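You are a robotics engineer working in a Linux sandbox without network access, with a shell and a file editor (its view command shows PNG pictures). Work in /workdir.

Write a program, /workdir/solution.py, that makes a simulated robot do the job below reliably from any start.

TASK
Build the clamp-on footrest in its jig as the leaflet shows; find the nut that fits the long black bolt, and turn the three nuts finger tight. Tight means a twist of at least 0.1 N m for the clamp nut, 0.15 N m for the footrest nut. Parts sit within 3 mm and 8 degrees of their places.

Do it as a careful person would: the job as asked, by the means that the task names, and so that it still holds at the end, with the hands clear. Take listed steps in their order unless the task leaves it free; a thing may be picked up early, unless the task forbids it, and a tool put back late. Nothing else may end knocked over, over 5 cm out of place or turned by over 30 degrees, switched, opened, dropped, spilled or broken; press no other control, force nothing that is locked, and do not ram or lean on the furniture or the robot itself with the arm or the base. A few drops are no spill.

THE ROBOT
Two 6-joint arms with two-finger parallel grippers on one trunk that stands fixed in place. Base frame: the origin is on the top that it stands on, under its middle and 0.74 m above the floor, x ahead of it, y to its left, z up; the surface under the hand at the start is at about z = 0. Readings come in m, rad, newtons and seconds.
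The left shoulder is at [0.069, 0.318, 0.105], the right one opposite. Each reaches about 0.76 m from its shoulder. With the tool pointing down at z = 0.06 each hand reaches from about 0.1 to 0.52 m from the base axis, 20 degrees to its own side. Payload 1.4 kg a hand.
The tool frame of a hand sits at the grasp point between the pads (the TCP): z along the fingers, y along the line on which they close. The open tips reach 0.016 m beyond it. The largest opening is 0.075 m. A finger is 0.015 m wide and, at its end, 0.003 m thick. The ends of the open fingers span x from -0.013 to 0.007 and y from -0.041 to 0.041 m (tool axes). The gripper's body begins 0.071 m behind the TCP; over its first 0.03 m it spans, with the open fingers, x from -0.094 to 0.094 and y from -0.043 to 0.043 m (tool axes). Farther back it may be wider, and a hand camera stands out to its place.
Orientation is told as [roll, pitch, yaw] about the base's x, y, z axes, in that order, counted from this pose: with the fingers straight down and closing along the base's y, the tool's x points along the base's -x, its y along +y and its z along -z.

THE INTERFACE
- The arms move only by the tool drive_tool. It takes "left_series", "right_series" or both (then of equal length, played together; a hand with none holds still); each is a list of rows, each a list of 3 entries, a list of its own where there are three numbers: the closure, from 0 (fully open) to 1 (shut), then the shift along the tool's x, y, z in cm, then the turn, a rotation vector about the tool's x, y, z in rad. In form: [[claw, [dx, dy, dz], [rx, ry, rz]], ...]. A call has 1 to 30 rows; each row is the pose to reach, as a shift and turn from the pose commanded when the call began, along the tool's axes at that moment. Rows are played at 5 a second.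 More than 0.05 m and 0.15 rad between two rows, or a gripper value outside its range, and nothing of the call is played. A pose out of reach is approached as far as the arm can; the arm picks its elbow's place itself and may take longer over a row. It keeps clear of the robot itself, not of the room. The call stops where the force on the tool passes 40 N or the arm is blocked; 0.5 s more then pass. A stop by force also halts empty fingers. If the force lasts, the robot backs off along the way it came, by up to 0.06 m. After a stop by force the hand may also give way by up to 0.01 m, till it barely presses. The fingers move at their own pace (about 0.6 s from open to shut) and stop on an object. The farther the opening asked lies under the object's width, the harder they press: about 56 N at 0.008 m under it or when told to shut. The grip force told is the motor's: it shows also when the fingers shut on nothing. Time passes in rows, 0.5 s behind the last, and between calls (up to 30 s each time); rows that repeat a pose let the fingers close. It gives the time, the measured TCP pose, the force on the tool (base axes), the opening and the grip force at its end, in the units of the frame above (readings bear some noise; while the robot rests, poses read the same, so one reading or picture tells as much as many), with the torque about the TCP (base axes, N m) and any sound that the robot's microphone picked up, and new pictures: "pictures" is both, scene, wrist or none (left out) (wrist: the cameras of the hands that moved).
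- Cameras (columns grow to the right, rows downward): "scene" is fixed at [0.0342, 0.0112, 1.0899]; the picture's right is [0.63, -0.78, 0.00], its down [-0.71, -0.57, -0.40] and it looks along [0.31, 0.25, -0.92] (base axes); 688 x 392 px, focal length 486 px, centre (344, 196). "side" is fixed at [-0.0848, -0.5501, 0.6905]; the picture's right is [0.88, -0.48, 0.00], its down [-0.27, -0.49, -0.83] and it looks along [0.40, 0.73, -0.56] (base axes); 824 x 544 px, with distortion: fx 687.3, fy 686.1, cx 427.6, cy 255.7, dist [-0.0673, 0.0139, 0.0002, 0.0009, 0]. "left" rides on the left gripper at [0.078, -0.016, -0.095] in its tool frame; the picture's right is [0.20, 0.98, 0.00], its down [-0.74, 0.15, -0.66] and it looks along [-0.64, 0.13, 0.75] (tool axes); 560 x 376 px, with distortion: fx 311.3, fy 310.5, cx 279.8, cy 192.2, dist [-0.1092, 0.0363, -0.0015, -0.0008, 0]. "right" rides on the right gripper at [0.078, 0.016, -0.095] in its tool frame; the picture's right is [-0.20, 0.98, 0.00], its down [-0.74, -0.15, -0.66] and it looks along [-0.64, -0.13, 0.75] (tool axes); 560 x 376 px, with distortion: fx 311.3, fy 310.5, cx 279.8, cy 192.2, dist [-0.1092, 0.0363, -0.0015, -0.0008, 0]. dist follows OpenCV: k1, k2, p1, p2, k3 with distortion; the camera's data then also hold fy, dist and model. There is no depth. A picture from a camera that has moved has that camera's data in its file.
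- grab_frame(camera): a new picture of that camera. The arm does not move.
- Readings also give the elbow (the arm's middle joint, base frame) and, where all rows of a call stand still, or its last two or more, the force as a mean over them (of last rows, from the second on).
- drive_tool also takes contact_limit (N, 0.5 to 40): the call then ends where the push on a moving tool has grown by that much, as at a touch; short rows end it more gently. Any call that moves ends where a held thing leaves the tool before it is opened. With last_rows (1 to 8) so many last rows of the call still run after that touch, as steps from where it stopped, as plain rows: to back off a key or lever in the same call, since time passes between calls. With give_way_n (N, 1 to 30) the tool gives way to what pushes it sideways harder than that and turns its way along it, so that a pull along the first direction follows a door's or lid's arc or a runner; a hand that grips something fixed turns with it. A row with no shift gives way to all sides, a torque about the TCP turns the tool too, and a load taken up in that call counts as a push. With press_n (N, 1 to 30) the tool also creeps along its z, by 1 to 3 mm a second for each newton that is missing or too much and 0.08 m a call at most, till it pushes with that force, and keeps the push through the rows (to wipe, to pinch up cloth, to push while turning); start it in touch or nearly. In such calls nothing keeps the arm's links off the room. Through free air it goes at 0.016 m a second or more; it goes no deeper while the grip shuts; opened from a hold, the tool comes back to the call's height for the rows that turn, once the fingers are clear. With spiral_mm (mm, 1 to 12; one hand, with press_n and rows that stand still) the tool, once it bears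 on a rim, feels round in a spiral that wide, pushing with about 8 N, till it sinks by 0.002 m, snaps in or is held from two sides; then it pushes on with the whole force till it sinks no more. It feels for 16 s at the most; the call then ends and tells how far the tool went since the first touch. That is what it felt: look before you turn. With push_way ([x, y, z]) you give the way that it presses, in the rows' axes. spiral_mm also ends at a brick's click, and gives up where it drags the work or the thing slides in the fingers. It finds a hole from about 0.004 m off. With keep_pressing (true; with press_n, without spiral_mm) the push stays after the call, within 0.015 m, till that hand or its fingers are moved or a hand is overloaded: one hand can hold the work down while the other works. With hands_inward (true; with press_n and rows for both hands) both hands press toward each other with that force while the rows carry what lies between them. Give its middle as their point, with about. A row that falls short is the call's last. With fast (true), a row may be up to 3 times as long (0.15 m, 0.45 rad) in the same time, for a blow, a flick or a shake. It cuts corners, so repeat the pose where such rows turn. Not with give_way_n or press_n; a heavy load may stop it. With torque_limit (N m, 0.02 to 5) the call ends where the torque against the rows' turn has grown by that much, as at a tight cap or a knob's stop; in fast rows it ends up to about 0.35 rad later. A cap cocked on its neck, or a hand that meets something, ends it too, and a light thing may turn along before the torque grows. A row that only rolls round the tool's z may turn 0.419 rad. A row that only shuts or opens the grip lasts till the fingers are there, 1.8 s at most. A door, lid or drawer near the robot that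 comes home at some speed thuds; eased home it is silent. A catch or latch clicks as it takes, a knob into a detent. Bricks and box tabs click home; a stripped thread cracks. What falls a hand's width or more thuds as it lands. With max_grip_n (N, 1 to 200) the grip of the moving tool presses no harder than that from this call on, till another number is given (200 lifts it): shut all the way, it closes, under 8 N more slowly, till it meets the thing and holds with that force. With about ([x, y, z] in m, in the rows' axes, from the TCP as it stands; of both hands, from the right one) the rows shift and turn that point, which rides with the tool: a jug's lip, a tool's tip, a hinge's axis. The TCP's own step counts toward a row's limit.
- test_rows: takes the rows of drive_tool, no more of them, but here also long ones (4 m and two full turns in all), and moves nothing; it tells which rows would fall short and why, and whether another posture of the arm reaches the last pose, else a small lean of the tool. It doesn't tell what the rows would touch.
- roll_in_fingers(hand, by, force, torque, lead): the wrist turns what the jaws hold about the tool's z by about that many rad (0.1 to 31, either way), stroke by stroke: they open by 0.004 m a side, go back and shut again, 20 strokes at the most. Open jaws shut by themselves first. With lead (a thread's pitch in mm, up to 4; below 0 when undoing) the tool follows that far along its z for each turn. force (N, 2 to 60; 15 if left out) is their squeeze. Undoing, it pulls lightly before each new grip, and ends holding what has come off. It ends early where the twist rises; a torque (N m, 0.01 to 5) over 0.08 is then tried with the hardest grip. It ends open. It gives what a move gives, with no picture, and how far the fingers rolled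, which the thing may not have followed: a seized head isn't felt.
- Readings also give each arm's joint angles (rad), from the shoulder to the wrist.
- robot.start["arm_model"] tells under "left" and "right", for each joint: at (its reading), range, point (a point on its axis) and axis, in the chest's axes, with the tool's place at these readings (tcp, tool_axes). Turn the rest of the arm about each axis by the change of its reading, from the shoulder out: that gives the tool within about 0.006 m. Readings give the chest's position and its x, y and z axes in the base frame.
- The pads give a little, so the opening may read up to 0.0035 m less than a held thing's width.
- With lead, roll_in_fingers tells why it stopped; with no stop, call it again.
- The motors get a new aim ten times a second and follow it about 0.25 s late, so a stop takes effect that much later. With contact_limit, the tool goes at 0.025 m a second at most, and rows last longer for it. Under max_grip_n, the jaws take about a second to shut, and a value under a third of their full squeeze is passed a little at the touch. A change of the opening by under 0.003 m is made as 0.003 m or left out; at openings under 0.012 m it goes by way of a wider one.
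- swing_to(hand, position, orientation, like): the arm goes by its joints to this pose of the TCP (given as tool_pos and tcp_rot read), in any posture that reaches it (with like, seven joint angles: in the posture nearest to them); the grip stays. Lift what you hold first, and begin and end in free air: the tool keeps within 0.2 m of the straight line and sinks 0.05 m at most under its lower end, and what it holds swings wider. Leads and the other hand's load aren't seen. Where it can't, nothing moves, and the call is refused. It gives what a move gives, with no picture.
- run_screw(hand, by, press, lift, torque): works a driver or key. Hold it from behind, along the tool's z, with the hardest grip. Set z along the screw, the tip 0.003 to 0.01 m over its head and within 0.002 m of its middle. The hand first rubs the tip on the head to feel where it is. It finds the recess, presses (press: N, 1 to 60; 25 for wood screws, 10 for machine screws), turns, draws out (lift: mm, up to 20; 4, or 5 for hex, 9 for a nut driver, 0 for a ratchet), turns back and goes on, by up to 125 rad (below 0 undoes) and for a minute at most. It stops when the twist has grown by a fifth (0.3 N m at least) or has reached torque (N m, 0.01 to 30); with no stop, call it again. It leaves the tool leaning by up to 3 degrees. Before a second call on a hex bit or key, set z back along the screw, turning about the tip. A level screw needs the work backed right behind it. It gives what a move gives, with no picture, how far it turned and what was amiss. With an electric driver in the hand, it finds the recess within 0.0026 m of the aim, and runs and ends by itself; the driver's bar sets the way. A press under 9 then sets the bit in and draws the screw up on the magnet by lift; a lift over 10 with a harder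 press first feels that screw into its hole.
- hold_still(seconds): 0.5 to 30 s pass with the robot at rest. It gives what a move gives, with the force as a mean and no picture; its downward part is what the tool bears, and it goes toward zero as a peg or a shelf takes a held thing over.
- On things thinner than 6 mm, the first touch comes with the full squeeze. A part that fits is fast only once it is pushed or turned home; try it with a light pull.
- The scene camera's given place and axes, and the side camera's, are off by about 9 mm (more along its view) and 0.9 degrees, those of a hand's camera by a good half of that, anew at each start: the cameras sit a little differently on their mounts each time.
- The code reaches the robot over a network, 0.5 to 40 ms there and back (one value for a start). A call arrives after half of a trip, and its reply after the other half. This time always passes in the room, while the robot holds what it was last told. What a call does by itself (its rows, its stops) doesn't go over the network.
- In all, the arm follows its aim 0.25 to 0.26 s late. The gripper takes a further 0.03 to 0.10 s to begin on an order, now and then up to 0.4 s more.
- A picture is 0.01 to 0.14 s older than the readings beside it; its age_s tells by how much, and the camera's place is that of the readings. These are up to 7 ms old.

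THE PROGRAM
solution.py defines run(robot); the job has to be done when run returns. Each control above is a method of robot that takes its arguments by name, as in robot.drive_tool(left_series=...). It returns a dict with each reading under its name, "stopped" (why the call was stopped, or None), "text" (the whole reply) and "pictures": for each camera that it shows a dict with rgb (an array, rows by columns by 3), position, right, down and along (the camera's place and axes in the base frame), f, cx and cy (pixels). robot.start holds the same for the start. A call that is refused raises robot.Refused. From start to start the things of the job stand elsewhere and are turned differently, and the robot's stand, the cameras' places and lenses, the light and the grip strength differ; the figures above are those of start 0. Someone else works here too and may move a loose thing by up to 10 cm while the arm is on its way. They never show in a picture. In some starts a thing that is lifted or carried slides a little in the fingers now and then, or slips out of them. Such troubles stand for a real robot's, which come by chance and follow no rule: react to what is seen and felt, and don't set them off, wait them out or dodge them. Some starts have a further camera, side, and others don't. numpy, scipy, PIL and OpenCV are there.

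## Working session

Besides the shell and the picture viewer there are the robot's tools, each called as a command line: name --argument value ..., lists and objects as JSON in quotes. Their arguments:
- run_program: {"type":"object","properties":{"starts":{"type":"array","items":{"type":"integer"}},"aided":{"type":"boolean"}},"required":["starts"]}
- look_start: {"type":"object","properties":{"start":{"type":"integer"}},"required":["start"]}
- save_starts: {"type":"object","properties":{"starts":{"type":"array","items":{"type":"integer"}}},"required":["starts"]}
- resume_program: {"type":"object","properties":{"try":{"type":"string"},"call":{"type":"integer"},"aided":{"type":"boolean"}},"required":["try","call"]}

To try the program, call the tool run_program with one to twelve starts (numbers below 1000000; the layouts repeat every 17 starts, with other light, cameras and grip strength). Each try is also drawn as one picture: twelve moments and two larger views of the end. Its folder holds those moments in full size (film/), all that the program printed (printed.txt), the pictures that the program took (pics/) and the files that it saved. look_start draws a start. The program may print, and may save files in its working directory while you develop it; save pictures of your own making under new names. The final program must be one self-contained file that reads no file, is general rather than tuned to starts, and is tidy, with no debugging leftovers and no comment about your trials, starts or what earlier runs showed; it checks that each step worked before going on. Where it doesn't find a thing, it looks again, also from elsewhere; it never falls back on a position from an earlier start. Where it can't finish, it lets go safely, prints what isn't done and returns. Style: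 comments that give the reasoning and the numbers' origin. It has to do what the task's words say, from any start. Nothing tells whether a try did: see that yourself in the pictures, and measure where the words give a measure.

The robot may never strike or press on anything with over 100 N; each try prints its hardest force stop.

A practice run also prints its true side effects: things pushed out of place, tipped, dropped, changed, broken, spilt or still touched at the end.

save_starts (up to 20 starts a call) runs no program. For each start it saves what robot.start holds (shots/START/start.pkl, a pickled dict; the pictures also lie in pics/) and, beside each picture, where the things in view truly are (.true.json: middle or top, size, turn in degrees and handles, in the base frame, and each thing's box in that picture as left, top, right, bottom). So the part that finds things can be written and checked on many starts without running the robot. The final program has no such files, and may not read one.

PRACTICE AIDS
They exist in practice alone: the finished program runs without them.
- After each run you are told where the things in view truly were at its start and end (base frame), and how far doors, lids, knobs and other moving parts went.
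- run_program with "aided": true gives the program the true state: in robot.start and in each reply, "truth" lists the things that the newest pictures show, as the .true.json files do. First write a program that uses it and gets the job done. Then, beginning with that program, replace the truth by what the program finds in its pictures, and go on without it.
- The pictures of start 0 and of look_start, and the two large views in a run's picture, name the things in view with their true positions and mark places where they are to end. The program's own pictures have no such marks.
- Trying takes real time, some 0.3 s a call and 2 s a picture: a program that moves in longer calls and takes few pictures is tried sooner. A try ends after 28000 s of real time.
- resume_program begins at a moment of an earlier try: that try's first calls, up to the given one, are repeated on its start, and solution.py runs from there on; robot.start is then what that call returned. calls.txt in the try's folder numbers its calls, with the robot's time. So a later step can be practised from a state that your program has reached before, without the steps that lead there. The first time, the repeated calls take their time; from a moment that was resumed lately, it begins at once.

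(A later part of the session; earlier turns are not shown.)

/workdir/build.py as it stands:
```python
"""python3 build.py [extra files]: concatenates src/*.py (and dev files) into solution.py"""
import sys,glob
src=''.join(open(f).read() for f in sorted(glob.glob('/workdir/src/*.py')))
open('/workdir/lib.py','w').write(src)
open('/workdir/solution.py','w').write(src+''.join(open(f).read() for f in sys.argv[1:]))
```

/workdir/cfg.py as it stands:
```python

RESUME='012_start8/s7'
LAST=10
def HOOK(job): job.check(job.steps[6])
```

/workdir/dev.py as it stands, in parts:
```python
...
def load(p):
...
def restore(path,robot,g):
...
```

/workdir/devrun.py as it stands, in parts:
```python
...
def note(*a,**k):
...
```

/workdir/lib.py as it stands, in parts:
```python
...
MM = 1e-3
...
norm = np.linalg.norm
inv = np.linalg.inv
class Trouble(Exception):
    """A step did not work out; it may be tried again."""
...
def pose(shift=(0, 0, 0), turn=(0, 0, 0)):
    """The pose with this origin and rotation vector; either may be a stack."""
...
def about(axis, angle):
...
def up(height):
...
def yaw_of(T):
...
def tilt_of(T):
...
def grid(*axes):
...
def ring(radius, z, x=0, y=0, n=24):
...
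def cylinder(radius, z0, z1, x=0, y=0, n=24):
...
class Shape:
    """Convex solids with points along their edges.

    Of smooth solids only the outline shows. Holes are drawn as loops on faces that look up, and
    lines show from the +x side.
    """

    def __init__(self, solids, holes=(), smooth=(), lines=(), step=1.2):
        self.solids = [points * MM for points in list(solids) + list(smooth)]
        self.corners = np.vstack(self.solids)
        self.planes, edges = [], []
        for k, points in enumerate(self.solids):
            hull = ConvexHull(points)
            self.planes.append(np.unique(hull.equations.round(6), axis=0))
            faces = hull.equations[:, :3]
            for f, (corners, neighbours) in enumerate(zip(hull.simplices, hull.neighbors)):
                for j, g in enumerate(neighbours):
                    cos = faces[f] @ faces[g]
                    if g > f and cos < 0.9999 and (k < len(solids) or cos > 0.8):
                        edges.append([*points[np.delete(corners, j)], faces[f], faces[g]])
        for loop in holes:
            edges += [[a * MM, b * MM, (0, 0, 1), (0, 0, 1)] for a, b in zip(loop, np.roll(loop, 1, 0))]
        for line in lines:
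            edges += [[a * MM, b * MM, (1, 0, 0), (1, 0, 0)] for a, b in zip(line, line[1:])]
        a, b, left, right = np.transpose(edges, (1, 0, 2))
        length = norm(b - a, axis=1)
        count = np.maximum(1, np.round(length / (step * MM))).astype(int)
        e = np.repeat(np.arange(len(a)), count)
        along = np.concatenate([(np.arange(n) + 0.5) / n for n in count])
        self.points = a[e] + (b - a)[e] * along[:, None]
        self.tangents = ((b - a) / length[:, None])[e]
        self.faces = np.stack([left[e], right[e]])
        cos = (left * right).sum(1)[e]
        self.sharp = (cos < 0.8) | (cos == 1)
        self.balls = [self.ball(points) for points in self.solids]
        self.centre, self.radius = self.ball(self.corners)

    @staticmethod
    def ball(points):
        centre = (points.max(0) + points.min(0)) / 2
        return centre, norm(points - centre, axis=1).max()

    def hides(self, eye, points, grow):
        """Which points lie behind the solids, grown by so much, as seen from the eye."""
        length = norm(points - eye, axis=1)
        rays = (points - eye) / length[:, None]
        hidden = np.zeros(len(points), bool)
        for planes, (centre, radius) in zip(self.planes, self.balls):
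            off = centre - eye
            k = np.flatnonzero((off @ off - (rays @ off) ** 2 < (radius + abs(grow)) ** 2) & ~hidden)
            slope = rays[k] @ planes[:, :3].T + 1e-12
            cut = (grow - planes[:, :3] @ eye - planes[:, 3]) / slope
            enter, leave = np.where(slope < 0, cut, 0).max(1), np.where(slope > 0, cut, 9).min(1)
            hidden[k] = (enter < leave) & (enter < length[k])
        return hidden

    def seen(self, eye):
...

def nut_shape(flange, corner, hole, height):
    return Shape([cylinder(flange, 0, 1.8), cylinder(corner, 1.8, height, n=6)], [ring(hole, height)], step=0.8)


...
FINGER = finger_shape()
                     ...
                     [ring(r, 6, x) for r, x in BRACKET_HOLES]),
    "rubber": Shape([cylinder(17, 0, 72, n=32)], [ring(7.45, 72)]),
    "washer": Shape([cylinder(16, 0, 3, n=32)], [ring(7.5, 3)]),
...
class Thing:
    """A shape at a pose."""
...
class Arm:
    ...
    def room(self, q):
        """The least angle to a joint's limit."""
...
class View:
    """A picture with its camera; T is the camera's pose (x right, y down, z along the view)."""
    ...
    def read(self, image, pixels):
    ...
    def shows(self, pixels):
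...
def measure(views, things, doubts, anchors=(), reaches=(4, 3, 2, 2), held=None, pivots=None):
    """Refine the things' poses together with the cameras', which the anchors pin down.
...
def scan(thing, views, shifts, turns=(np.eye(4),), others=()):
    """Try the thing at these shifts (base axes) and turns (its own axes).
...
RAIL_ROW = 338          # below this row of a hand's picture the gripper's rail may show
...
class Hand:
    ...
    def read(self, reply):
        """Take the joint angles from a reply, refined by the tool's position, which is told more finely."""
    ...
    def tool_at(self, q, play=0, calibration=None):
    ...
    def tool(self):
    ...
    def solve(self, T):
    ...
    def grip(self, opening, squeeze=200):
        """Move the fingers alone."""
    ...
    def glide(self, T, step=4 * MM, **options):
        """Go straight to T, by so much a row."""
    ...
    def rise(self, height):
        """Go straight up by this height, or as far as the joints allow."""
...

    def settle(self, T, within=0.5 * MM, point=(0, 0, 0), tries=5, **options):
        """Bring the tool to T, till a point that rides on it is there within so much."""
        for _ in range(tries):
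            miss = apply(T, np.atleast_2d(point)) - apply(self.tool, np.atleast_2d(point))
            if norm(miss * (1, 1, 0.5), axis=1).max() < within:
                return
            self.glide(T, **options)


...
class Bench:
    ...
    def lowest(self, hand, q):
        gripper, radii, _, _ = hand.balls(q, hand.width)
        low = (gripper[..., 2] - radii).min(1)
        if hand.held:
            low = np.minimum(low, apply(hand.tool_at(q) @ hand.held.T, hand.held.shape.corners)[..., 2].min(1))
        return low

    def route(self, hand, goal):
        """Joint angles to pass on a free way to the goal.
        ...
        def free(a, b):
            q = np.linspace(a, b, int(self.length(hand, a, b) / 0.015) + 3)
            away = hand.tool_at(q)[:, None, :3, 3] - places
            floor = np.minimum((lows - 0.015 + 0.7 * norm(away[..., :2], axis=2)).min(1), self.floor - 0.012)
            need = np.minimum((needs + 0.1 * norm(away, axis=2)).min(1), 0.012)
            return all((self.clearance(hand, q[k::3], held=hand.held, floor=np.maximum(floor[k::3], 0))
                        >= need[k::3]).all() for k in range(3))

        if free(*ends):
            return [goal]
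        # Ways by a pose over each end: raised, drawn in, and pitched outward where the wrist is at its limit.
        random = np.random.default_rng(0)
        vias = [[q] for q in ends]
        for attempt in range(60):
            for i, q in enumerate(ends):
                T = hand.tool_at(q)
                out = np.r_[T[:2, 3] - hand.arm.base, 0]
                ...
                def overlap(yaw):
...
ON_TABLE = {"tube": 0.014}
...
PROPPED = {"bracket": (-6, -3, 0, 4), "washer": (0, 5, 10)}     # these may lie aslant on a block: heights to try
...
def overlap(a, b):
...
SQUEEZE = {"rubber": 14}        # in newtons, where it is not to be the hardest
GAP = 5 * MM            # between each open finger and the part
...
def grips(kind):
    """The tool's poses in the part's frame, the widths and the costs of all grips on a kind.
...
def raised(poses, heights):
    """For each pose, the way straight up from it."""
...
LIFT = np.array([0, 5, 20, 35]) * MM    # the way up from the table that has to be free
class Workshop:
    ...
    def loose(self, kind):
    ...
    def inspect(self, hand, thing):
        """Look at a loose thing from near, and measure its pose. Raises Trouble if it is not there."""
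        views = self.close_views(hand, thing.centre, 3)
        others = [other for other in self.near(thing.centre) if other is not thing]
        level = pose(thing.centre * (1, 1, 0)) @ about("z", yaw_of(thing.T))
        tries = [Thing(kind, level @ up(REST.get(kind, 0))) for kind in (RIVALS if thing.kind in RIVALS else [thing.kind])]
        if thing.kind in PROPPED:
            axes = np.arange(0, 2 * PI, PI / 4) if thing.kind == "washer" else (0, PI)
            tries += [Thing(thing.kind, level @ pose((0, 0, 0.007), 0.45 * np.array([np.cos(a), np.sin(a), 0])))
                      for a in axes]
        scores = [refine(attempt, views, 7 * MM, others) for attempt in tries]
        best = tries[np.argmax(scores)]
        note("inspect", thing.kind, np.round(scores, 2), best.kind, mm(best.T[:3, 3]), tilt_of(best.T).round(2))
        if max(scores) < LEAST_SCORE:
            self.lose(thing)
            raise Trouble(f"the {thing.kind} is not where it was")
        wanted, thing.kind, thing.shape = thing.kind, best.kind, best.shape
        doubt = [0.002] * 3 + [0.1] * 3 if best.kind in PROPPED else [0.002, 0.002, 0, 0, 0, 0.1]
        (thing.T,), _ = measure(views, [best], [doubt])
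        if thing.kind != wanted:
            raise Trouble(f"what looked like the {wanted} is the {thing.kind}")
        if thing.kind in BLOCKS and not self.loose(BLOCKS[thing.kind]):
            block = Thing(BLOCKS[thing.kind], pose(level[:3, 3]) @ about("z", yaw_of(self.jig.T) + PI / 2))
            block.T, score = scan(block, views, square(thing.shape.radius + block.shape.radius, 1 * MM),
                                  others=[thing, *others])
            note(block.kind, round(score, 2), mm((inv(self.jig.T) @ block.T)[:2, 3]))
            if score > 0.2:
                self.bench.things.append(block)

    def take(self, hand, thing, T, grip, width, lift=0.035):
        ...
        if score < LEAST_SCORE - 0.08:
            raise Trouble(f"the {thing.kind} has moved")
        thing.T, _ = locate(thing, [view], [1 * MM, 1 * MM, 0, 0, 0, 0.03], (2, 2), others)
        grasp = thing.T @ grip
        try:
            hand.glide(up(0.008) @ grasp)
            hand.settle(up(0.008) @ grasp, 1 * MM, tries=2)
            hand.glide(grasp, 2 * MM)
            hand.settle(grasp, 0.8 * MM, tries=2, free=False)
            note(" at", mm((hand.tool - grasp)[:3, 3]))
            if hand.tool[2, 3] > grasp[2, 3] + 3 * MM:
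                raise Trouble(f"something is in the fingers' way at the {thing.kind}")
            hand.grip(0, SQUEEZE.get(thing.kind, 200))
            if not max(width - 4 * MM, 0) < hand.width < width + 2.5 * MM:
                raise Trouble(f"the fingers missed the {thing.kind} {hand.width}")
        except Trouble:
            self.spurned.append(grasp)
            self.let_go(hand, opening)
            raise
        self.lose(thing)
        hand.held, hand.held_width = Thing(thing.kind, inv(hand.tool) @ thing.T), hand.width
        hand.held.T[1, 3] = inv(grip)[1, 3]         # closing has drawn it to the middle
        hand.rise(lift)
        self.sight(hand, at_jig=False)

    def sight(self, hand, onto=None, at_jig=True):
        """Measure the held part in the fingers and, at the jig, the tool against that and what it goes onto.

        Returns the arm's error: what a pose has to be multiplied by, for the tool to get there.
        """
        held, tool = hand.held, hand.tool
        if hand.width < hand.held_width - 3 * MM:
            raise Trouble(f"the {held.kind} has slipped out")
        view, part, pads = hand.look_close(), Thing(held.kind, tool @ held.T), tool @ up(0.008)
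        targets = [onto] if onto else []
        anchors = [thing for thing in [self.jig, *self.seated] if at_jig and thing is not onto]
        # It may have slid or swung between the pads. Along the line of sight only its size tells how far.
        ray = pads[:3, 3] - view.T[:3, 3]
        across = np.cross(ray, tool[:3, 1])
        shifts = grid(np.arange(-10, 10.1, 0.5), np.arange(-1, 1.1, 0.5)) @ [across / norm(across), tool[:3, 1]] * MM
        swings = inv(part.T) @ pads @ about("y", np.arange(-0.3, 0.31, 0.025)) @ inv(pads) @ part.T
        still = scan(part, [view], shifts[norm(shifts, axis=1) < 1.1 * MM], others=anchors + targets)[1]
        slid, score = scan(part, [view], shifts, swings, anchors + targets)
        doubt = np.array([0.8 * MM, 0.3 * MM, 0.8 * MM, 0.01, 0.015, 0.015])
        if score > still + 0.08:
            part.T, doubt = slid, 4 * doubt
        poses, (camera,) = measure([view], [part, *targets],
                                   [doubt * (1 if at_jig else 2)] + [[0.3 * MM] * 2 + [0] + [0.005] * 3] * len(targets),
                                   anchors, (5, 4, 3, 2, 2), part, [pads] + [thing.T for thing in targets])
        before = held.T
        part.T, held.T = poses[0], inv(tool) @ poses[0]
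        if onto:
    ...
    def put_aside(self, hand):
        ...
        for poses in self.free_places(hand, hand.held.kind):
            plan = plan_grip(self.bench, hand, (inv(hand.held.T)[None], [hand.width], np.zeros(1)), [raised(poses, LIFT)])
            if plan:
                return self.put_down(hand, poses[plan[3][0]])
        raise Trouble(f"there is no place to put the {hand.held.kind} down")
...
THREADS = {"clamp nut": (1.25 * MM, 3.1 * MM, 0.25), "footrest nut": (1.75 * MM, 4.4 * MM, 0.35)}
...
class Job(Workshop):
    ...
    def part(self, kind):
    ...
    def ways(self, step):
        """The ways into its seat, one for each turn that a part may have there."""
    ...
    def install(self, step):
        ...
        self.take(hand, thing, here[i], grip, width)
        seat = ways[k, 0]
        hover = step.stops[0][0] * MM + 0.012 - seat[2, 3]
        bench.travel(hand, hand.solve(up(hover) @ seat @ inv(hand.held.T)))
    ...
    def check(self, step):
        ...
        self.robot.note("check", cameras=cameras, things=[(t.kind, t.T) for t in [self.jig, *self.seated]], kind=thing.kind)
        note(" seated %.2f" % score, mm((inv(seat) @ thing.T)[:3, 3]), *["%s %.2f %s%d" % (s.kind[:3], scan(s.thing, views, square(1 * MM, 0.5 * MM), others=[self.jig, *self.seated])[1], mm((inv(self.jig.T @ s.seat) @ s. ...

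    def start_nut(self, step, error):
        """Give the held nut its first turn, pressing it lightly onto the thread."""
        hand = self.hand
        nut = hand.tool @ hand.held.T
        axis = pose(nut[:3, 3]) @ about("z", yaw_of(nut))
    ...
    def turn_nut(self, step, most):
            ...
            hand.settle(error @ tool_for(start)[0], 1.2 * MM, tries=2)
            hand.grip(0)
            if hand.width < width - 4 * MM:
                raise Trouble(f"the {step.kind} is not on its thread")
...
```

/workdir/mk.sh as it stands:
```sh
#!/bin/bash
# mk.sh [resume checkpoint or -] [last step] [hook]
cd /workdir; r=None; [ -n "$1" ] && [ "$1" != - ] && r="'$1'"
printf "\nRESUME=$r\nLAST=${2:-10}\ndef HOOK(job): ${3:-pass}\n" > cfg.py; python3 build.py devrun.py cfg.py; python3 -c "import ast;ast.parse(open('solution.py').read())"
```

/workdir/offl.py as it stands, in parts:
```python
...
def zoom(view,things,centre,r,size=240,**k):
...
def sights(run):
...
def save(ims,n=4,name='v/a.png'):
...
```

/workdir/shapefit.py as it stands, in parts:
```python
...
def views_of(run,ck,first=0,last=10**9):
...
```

```bash
cd /workdir; cat > ed.py <<'E'
def sub(f,a,b,n=1):
    f='/workdir/src/'+f+'.py' if '.' not in f else f
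    s=open(f).read(); assert s.count(a)>=1,(f,a); assert n!=1 or s.count(a)==1,(f,a,s.count(a)); open(f,'w').write(s.replace(a,b))
def between(f,a,b,new):
    f='/workdir/src/'+f+'.py'
    s=open(f).read(); i=s.index(a); j=s.index(b,i) if b else len(s); open(f,'w').write(s[:i]+new+s[j:])
E
python3 - <<'E'
from ed import *
sub('b_shapes','''    Of smooth solids only the outline shows. Holes are drawn as loops on faces that look up, and
    lines show from the +x side.
    """

    def __init__(self, solids, holes=(), smooth=(), lines=(), step=1.2):''','''    Of smooth solids only the outline shows. Holes are loops on faces that look up, grooves are
    loops round the z axis, and lines show from the +x side.
    """

    def __init__(self, solids, holes=(), smooth=(), grooves=(), lines=(), step=1.2):''')
sub('b_shapes','''        for line in lines:''','''        for loop in grooves:
            outward = loop * (1, 1, 0) / norm(loop[:, :2], axis=1)[:, None]
            edges += [[a * MM, b * MM, n, n] for a, b, n in zip(loop, np.roll(loop, 1, 0), outward)]
        for line in lines:''')
sub('b_shapes',"self.sharp = (cos < 0.8) | (cos == 1)","self.sharp = (cos < 0.8) | (cos > 0.99999)")
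sub('b_shapes','''def nut_shape(''','''def rubber_shape(width=34, grooves=()):
    """It squashes to the width between the fingers."""
    squash = (1, width / 34, 1)
    return Shape([np.vstack([cylinder(16.9, 1.5, 70.5, n=32), cylinder(14.2, 0, 72, n=32)]) * squash],
                 [ring(6.8, 72) * squash], grooves=[ring(16.9, z, n=32) * squash for z in grooves])


def nut_shape(''')
sub('b_shapes','Shape([cylinder(17, 0, 72, n=32)], [ring(7.45, 72)])','rubber_shape()')
between('f_plan','        if free(*ends):','    @staticmethod\n    def length','''        if min(needs) < -0.5:
            raise Trouble("a pose is out of reach")
        if free(*ends):
            return [goal]
        # Trees of ways grow from both ends till they meet: first straight up, then at random into the open.
        random = np.random.default_rng(0)
        trees = [[q] for q in ends[:, None].tolist()]
        for attempt in range(500):
            i = attempt % 2
            way = trees[i][0 if attempt < 16 else random.integers(len(trees[i]))]
            if attempt < 16 or random.uniform() < 0.3:
                via = self.higher(hand, way[-1], 0.02 * (attempt // 2 % 8 + 1))
            else:
                open_air = random.uniform((-0.4, -0.4, 1.0, 0.9, 1.4, 0), (0.4, 0.4, 1.8, 1.5, 1.75, 0))
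                open_air[[0, 5]] += way[-1][::5] + random.choice(3, 2) / 2 * (ends[1 - i] - way[-1])[::5]
                via = way[-1] + random.uniform(0.3, 1) * (open_air - way[-1])
            if hand.arm.room(via) > 0.03 and free(way[-1], via):
                trees[i].append(way + [via])
                for other in sorted(trees[1 - i], key=lambda other: norm(other[-1] - via))[:3]:
                    if free(via, other[-1]):
                        path = (way + [via] + other[::-1])[::1 - 2 * i]
                        for k in range(len(path) - 2, 0, -1):
                            if free(path[k - 1], path[k + 1]):
                                del path[k]
                        return np.array(path[1:])
        raise Trouble("no free way")

    @staticmethod
    def higher(hand, q, height):
        """The posture so much higher; pitched outward and drawn in where the wrist is at its limit."""
        T, pitches = hand.tool_at(np.array(q)), np.arange(0, 1.3, 0.1)
        out = np.r_[T[:2, 3] - hand.arm.base, 0]
        poses = pose(turn=np.outer(pitches, np.cross(out, (0, 0, 1)) / norm(out))) @ T
        poses[:, :3, 3] = T[:3, 3] + (0, 0, height) - np.outer(0.1 * pitches * (norm(out) > 0.42), out)
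        postures = hand.solve(poses)
        return postures[(hand.arm.room(postures) > 0.03).argmax()]

''')
sub('f_plan','''        trees = [[q] for q in ends[:, None].tolist()]''','''        trees = [[[q]] for q in ends]''')
sub('f_plan','hand.tool_at(np.array(q))','hand.tool_at(q)')
sub('j_work','''        swings = inv(part.T) @ pads @ about("y", np.arange(-0.3, 0.31, 0.025)) @ inv(pads) @ part.T
        still = scan(part, [view], shifts[norm(shifts, axis=1) < 1.1 * MM], others=anchors + targets)[1]
        slid, score = scan(part, [view], shifts, swings, anchors + targets)
''','''        still = scan(part, [view], shifts[norm(shifts, axis=1) < 1.1 * MM], others=anchors + targets)[1]
        angles = np.arange(-0.3, 0.31, 0.025)
        tries = [scan(part, [view], shifts, [swing], anchors + targets)
                 for swing in inv(part.T) @ pads @ about("y", angles) @ inv(pads) @ part.T]
        slid, score = max(((T, score - 0.25 * abs(a)) for (T, score), a in zip(tries, angles)), key=lambda t: t[1])
''')
sub('j_work','Thing(held.kind, tool @ held.T), tool @ up(0.008)','Thing(held.kind, tool @ held.T, held.shape), tool @ up(0.008)')
sub('j_work','''        hand.rise(lift)
''','''        if thing.kind == "rubber":      # its grooves, 9 mm apart, show from so near
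            hand.held.shape = rubber_shape(hand.width / MM, range(9, 64, 9))
        hand.rise(lift)
''')
sub('j_work','''            hand.grip(0, SQUEEZE.get(thing.kind, 200))
''','''            self.shut(hand, thing.kind, width)
''')
sub('j_work','''    def sight(self''','''    @staticmethod
    def shut(hand, kind, width):
        """Shut the fingers on a part. Where they meet a nut's flange, they try again a little higher."""
        hand.grip(0, SQUEEZE.get(kind, 200))
        for _ in range(2):
            if "nut" in kind and width + 2 * MM < hand.width < width + 8 * MM:
                note("  flange", hand.width)
                hand.grip(width + 2 * GAP)
                hand.glide(up(2 * MM) @ hand.tool, free=False)
                hand.grip(0)

    def sight(self''')
sub('j_work','[raised(poses, LIFT)])\n            if plan:\n                return self.put_down','[raised(poses, LIFT + 2 * MM)])\n            if plan:\n                return self.put_down')
sub('k_job','''            hand.grip(0)
            if hand.width < width''','''            self.shut(hand, step.kind, width)
            if hand.width < width''')
sub('k_job','''        seat = ways[k, 0]
''','''        if hand.arm.room(hand.solve(ways[k] @ inv(hand.held.T))).min() < 0.01:
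            raise Trouble(f"the {kind} has turned in the fingers")
        seat = ways[k, 0]
''')
E
./mk.sh 012_start8/s7 10 "job.check(job.steps[6])"; python3 t5.py >/dev/null; cat > t6.py <<'E'
from offl import *
job=dev.restore('012_start8/s7',None,lib.__dict__); h=job.hand; B=job.bench
L=dev.load('runs/013_start8')
for n,k,r in L[1:]:
    if 'left_joint angles' in r: h.read(r)
t=job.loose('rubber')[0]; t.T=pose((0.136,0.0399,0))
t0=time.time(); print(B.route(h,np.array([ 1.13,0.05,1.85,1.38,1.16,-1.78])),time.time()-t0)
G=[g for g,w,c in zip(*grips('rubber')) if abs(g[2,3]-0.0357)<3e-4 and abs(g[0,3]+0.004)<3e-4][0]
for run,w,idx in (('runs/012_start8',30.5,(0,1,3)),('runs/013_start8',32.4,(0,1))):
  S=[(k,r) for k,r in sights(run) if k['part'][0]=='rubber']
  for i in idx:
    k,r=S[i]; v=View(r['pictures']['left']); v.T=k['mount']; v.blind[RAIL_ROW:]=True
    v.screens=[(FINGER, inv(k['mount']) @ np.diag([1, s, 1, 1]) @ pose((0, w/2000, 0))) for s in (-1, 1)]
    pads=up(0.008); ray=pads[:3,3]-v.T[:3,3]; ac=np.cross(ray,(0,1,0)); shifts=grid(np.arange(-10,10.1,0.5),np.arange(-1,1.1,0.5))@[ac/norm(ac),(0,1,0)]*MM
    t=Thing('x',inv(G),rubber_shape(w,range(9,64,9))); sc=[]
    for a in np.arange(-0.3,0.31,0.05):
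        sc.append(scan(t,[v],shifts,[inv(t.T)@pads@about('y',a)@inv(pads)@t.T])[1])
    print(run[5:8],i,(np.array(sc)*100).astype(int))
E
python3 t6.py
```

```text
[[ 0.89  0.33  1.3   0.98  1.6  -0.01]
 [ 1.07 -0.28  1.59  1.5   1.07 -1.83]
 [ 1.13  0.05  1.85  1.38  1.16 -1.78]] 0.7561118602752686
012 0 [28 23 22 24 31 32 36 41 32 27 26 27 28]
012 1 [22 26 29 26 27 31 36 28 24 22 22 22 26]
012 3 [25 28 25 26 32 30 36 28 26 23 18 23 26]
013 0 [27 28 28 29 31 38 47 39 34 27 29 28 28]
013 1 [25 28 28 31 32 37 46 40 32 25 27 25 25]
```

resume_program --try "012_start8" --call 633

```text
start 8: the program ran to its end; ended at 2033 s after 355 calls; force stops 0; side effects: none; picture: runs/014_start8/film.png
truly, at the start (base frame, m): clamp u-bolt middle [0.233, 0.285, 0.033], turned -90.0 degrees; long black footrest bolt middle [0.2, 0.35, 0.053], turned -104.0 degrees; crash bar tube middle [0.462, 0.234, 0.014], turned -175.0 degrees; clamp saddle middle [0.323, 0.368, 0.007], turned 6.0 degrees; footrest bracket middle [0.229, 0.13, 0.013], turned -99.0 degrees; footrest rubber middle [0.465, 0.381, 0.036], turned 129.0 degrees; footrest washer middle [0.475, -0.014, 0.002], turned -97.0 degrees; clamp nut middle [0.269, 0.236, 0.006], turned -27.0 degrees; clamp nut middle [0.258, -0.056, 0.006], turned 112.0 degrees; footrest nut middle [0.482, 0.13, 0.007], turned -38.0 degrees; large bezel middle [0.343, -0.285, 0.007], turned -90.0 degrees; small bezel middle [0.338, -0.203, 0.007], turned -90.0 degrees; speedometer middle [0.25, -0.29, 0.013], turned -90.0 degrees; fuel gauge middle [0.25, -0.211, 0.013], turned -90.0 degrees; warning bulb middle [0.223, -0.366, 0.016], turned -90.0 degrees; leaflet middle [0.607, -0.455, 0.133], turned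 -90.0 degrees
truly, at the end (base frame, m): long black footrest bolt middle [0.348, 0.088, 0.099], turned 145.0 degrees; crash bar tube middle [0.347, 0.16, 0.034], turned 90.0 degrees; clamp saddle middle [0.348, 0.16, 0.049], turned -90.0 degrees; footrest bracket middle [0.348, 0.133, 0.059], turned -90.0 degrees; footrest rubber middle [0.348, 0.087, 0.098], turned 60.0 degrees; footrest washer middle [0.348, 0.087, 0.135], turned -108.0 degrees; clamp nut middle [0.348, 0.141, 0.067], turned 24.0 degrees; footrest nut middle [0.348, 0.088, 0.143], turned -10.0 degrees; warning bulb middle [0.223, -0.366, 0.016], turned -90.0 degrees; speedometer middle [0.25, -0.29, 0.013], turned -90.0 degrees; large bezel middle [0.343, -0.285, 0.007], turned -90.0 degrees; oversize nut middle [0.313, 0.005, 0.008], turned -50.0 degrees; fuel gauge middle [0.25, -0.211, 0.013], turned -90.0 degrees; small bezel middle [0.338, -0.203, 0.007], turned -90.0 degrees; undersize nut middle [0.313, -0.055, 0.007], turned -70.0 degrees; leaflet middle [0.607, -0.455, 0.133], turned -90.0 degrees
truly, parts that move: door lever turns from 0 (shut) to 40 (open) degrees: -0 at the start, -0 to -0 on the way, -0 at the end
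TROUBLE something is in the fingers' way at the washer
DONE
```

```bash
cd /workdir; cut -c1-700 runs/014_start8/notes.txt | grep -v "^ sight" | head -70
```

```text
 seated 0.63 [0.6,0.7,0.6] bol 0.56 [0.2,-0.3,-0.0]0 U-b 0.43 [0.3,-0.4,-0.2]0 tub 0.81 [-0.5,0.2,0.4]0 sad 0.83 [0.1,-0.2,-0.1]0 bra 0.76 [-0.2,0.3,-0.5]0 cla 0.47 [0.1,-0.0,-1.8]0 cla 0.63 [0.0,0.9,-0.9]0
inspect rubber [0.86] rubber [464.7,382.3,-0.6] 0.0
rubber plan 0.09 pitch -0.4 [-4.0,0.0,35.7]
 over 0.83 [-0.5,0.0,0.0]
 at [0.4,-0.2,-0.2]
  miss [0.7,0.5,1.7]
  miss [0.1,0.3,-0.4]
 down [-0.2,0.6,0.8] [-6.8,7.6,9.0] [-1.3, 0.0, 2.9]
 seated 0.70 [0.4,0.8,-0.1] bol 0.58 [0.2,0.1,-0.0]0 U-b 0.44 [0.1,-0.0,-0.1]0 tub 0.84 [-0.7,-0.1,-0.2]0 sad 0.77 [-0.3,-0.2,0.1]0 bra 0.76 [0.1,0.4,-0.2]0 cla 0.53 [-0.1,0.4,-1.3]0 cla 0.55 [0.1,0.7,-0.6]0 rub 0.70 [0.8,0.5,-0.1]0
checkpoint 8 call 681
inspect washer [0.82 0.34 0.34 0.33 0.82 0.76 0.51 0.53 0.68 0.82 0.82 0.82] washer [475.5,-17.2,2.1] 0.08
puck 0.37 [124.7,-142.3]
washer plan 0.39 pitch -0.4 [-2.0,0.0,16.0]
 over 0.73 [-1.0,-3.0,0.0]
 at [2.2,-0.7,3.0]
TROUBLE something is in the fingers' way at the washer
inspect washer [0.78 0.32 0.33 0.33 0.39 0.47 0.44 0.46 0.43 0.41 0.43 0.78] washer [475.9,-16.8,1.3] 0.1
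washer plan 0.40 pitch -0.4 [-2.0,0.0,16.0]
 over 0.76 [2.0,1.0,0.0]
 at [0.6,-0.5,1.7]
  miss [-0.7,-0.6,-1.6]
  miss [-0.0,-1.0,-2.0]
  miss [0.1,-0.4,0.3]
 down [1.2,0.5,0.0] [3.5,-9.9,0.8] [3.2, -2.8, 2.0]
 seated 0.81 [-0.4,0.3,-0.2] bol 0.61 [0.2,-0.0,-0.1]0 U-b -1.00 [0.1,-0.0,0.0]0 tub 0.81 [-0.7,0.1,-0.3]0 sad 0.73 [-0.1,-0.4,0.1]0 bra 0.75 [0.2,0.5,-0.3]0 cla 0.61 [-0.4,0.7,-0.7]0 cla 0.53 [0.4,0.7,-0.8]0 rub 0.56 [0.8,0.9,-0.7]0 was 0.81 [-0.3,0.4,-0.2]0
checkpoint 9 call 743
inspect footrest nut [0.39 0.68 0.46 0.58] footrest nut [482.4,127.7,-0.3] 0.0
footrest nut plan 0.09 pitch -0.4 [-3.9,0.0,20.2]
 over 0.69 [0.5,-0.5,0.0]
 at [0.1,-0.2,0.9]
  miss [-0.7,0.4,-2.7]
  miss [-0.1,-1.1,0.8]
  miss [-1.0,-0.1,0.1]
 nut on [-0.4,-43.6,146.8,1000.0] 13
 seated 0.63 [-0.4,0.3,0.7] bol 0.04 [0.0,0.0,0.0]0 U-b -1.00 [0.0,0.0,0.0]0 tub 0.85 [-0.5,0.1,0.0]0 sad -1.00 [0.0,0.0,0.0]0 bra 0.76 [0.1,0.7,-0.7]0 cla 0.66 [-0.3,0.3,-0.8]0 cla 0.59 [-0.1,0.2,-0.6]0 rub 0.83 [-0.2,0.4,1.2]0 was 0.75 [-0.1,0.7,-0.6]0 foo 0.63 [0.4,0.4,10.6]0
 strokes pitch -0.4 [6.63 4.63]
  T 1.97 z146.5 w18.1/18.1 m0.03  T 1.05 z146.2 w18.1/18.1 m0.06  T 1.05 z145.9 w18.1/18.1 m0.03  T 1.05 z145.6 w18.1/18.1 m0.05  T 1.05 z145.3 w18.1/18.1 m0.09  T 1.04 z145.0 w18.1/18.1 m0.09  T 1.05 z144.8 w18.1/18.1 m0.06  T 1.04 z144.5 w18.1/18.1 m0.12  T 1.04 z144.2 w18.1/18.1 m0.05  T 1.05 z143.9 w18.1/18.1 m0.03  T 1.04 z143.6 w18.1/18.1 m0.06  T 1.05 z143.3 w18.1/18.1 m0.05  T 1.05 z143.0 w18.1/18.1 m0.09  T 1.05 z142.7 w18.1/18.1 m0.09  T 1.04 z142.4 w18.1/18.1 m0.05  T 1.05 z142.1 w18.1/18.1 m0.04  T 1.04 z141.8 w18.1/18.1 m0.09  T 1.05 z141.5 w18.1/18.1 m0.04  T 1.05 z141.3 w18.1/18.1 m0.08  T 1.05 z141.0 w18.1/18.1 m0.06  T 1.05 z140.7 w18.1/18.1 m0.08  T 1.05 z140.4 w18.1/18.1 m
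 seated 0.57 [-0.6,0.6,-0.3] bol 0.72 [0.0,0.0,0.0]0 U-b -1.00 [0.0,0.0,0.0]0 tub 0.85 [-0.2,0.4,0.1]0 sad 0.52 [-0.3,-0.4,0.0]0 bra 0.75 [0.7,0.5,-0.2]0 cla 0.62 [0.2,0.8,-0.9]0 cla 0.58 [0.5,0.6,-0.7]0 rub 0.78 [0.4,-0.3,-0.2]0 was 0.83 [0.1,0.3,0.4]0 foo 0.57 [0.1,0.8,0.6]0
 strokes pitch -0.4 [6.81 4.54]
the left arm stopped: stopped in row 20 (left hand): the torque grew by the amount asked; the commanded pose is now the measured one
  T 1.83 z136.6 w18.1/18.1 m-0.10
 strokes pitch -0.4 [6.81 4.54]
the left arm stopped: stopped in row 3 (left hand): the torque grew by the amount asked; the commanded pose is now the measured one
  T 0.08 z136.5 w18.1/18.4 m-0.27
 seated 0.56 [0.3,0.5,-0.2] bol 0.58 [0.1,-0.1,0.3]0 U-b 0.01 [-0.0,0.0,-0.0]0 tub 0.82 [-0.6,0.4,-0.0]0 sad 0.71 [-0.3,-0.1,-0.2]0 bra 0.74 [0.5,0.2,-0.3]0 cla 0.60 [-0.2,0.8,-0.8]0 cla 0.50 [-0.1,0.8,-0.7]0 rub 0.79 [-0.0,-0.0,-0.4]0 was 0.78 [0.1,0.1,0.1]0 foo 0.56 [0.1,0.6,-0.2]0
checkpoint 10 call 987
```

```bash
cd /workdir; ls runs/014_start8/film | tail -4; python3 -c "
import cv2
im=cv2.imread('runs/014_start8/film.png'); print(im.shape); h=im.shape[0]; cv2.imwrite('v/a.png',cv2.resize(im[int(h*0.55):],None,fx=0.7,fy=0.7,interpolation=cv2.INTER_AREA))"
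```

```text
08_1848s.png
09_1946s.png
10_1946s.png
11_2033s.png
(1000, 1280, 3)
```

View /workdir/v/a.png

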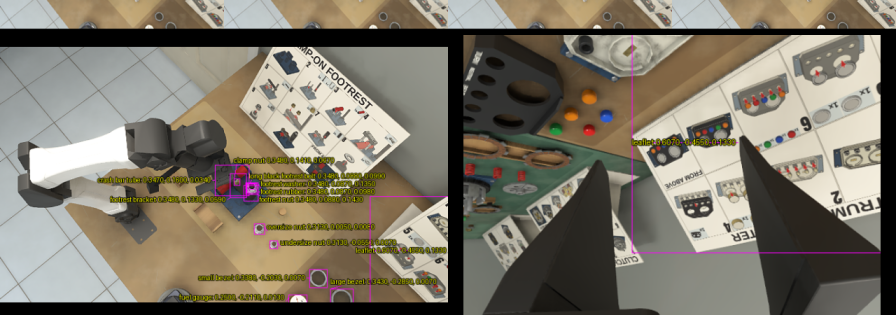

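```bash
cd /workdir; cat > t6.py <<'E'
from shapefit import *
job,V=views_of('runs/014_start8','012_start8/s7',682,712)
t=Thing('washer',pose((0.4755,-0.0172,0.001)))
print([v.n for v in V])
save([zoom(v,[t],t.centre,0.05,260) for v in V[:8]],4)
L=dev.load('runs/014_start8'); h=job.hand
for n,k,r in L[1:]:
    if 'left_joint angles' in r:
        h.read(r)
        if 688<r['_n']<700 or 706<r['_n']<714: print(r['_n'],n,(h.tool[:3,3]*1000).round(1),r['left_force'],round(r['left_width']*1000,1))
E
python3 t6.py
```

```text
[683, 686, 688, 692, 702, 704, 707, 710]
689 drive_tool [409.3 -35.3 114.5] [3.0, -4.1, 0.9] 43.2
690 drive_tool [450.8 -12.3 150.9] [-5.9, 3.7, -2.0] 43.2
691 drive_tool [468.8 -13.1  34.4] [-6.4, 4.5, -1.5] 43.2
693 drive_tool [479.  -21.2  33.3] [-6.7, 5.4, -1.2] 43.2
694 drive_tool [478.6 -20.7  28.4] [4.6, -1.9, 0.0] 43.2
695 drive_tool [473.4 -17.2  21.1] [5.6, -3.0, 0.7] 43.2
696 drive_tool [475.7 -18.9  20.1] [6.4, -3.5, 1.2] 43.2
697 drive_tool [475.7 -19.3  20. ] [7.2, -4.2, 2.5] 43.2
698 drive_tool [476.  -19.   20.1] [3.4, -1.2, 0.6] 43.2
699 drive_tool [475.9 -19.   20.2] [4.0, -2.2, 0.3] 43.2
708 drive_tool [407.9 -36.9 126.5] [3.9, -2.0, 1.8] 43.2
709 drive_tool [470.6 -17.2  35.2] [-6.4, 5.6, -1.7] 43.2
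711 drive_tool [477.6 -16.1  25.4] [0.4, -1.5, 1.1] 43.2
712 drive_tool [473.7 -15.5  25. ] [-1.0, 1.0, 0.2] 43.2
713 drive_tool [474.6 -15.2  24.9] [-0.6, 0.4, 0.9] 43.2
```

View /workdir/v/a.png

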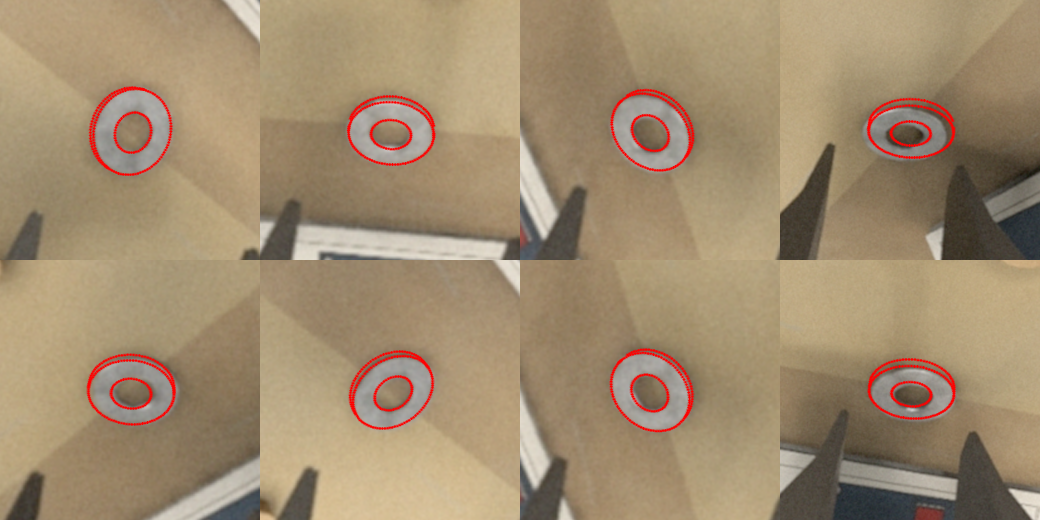

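```bash
cd /workdir; python3 - <<'E'
from ed import *
between('e_hand','    def settle(',None,'''    def settle(self, T, within=0.5 * MM, point=(0, 0, 0), tries=5, free=True):
        """Bring the tool to T, till a point that rides on it is there within so much.

        Where it may touch something, the joints' friction cannot be learnt; then what is missing is added to the aim.
        """
        extra = np.zeros(3)
        for attempt in range(tries):
            miss = (T - self.tool)[:3] @ (*point, 1)
            if norm(miss * (1, 1, 0.7)) < within:
                return
            if attempt and not free:
                extra += np.clip(miss, -3 * MM, 3 * MM) * (0.6, 0.6, 1)
            self.glide(pose(extra) @ T, free=free)
''')
sub('j_work','hand.settle(grasp, 0.8 * MM, tries=2, free=False)','hand.settle(grasp, 0.8 * MM, tries=3, free=False)')
sub('j_work','''        doubt = [0.002] * 3 + [0.1] * 3 if best.kind in PROPPED else [0.002, 0.002, 0, 0, 0, 0.1]
        (thing.T,), _ = measure(views, [best], [doubt])
''','''        doubt = [0.002] * 3 + [0.1] * 3
        if tilt_of(best.T) < (0.06 if best.kind == "bracket" else 0.17):        # it lies level, on the table or a block
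            raised_by = 0.01 * (best.kind in PROPPED and best.T[2, 3] > 0.005)
            best.T = pose((*best.T[:2, 3], ON_TABLE.get(best.kind, 0) + raised_by)) @ about("z", yaw_of(best.T))
            best.T[2, 3] += 0.003 * (best.kind == "U-bolt")
            doubt = [0.002, 0.002, 0, 0, 0, 0.1]
        (thing.T,), _ = measure(views, [best], [doubt])
''')
sub('j_work','''                                  others=[thing, *others])
            note(block''','''                                  others=[thing, *others])
            score *= thing.T[2, 3] > 0.002 or not overlap(block, thing)
            note(block''')
sub('k_job','''for s in self.steps if s.thing])

''','''for s in self.steps if s.thing])
        high = (thing.T - seat)[2, 3] > 2.5 * MM and step.kind not in THREADS
        if score < 0.3 or high or tilt_of(thing.T) > 0.07:
            note("TROUBLE not seated", step.kind, round(score, 2), high, tilt_of(thing.T).round(2))

''')
E
./mk.sh - 10
```

```text
(no output)
```

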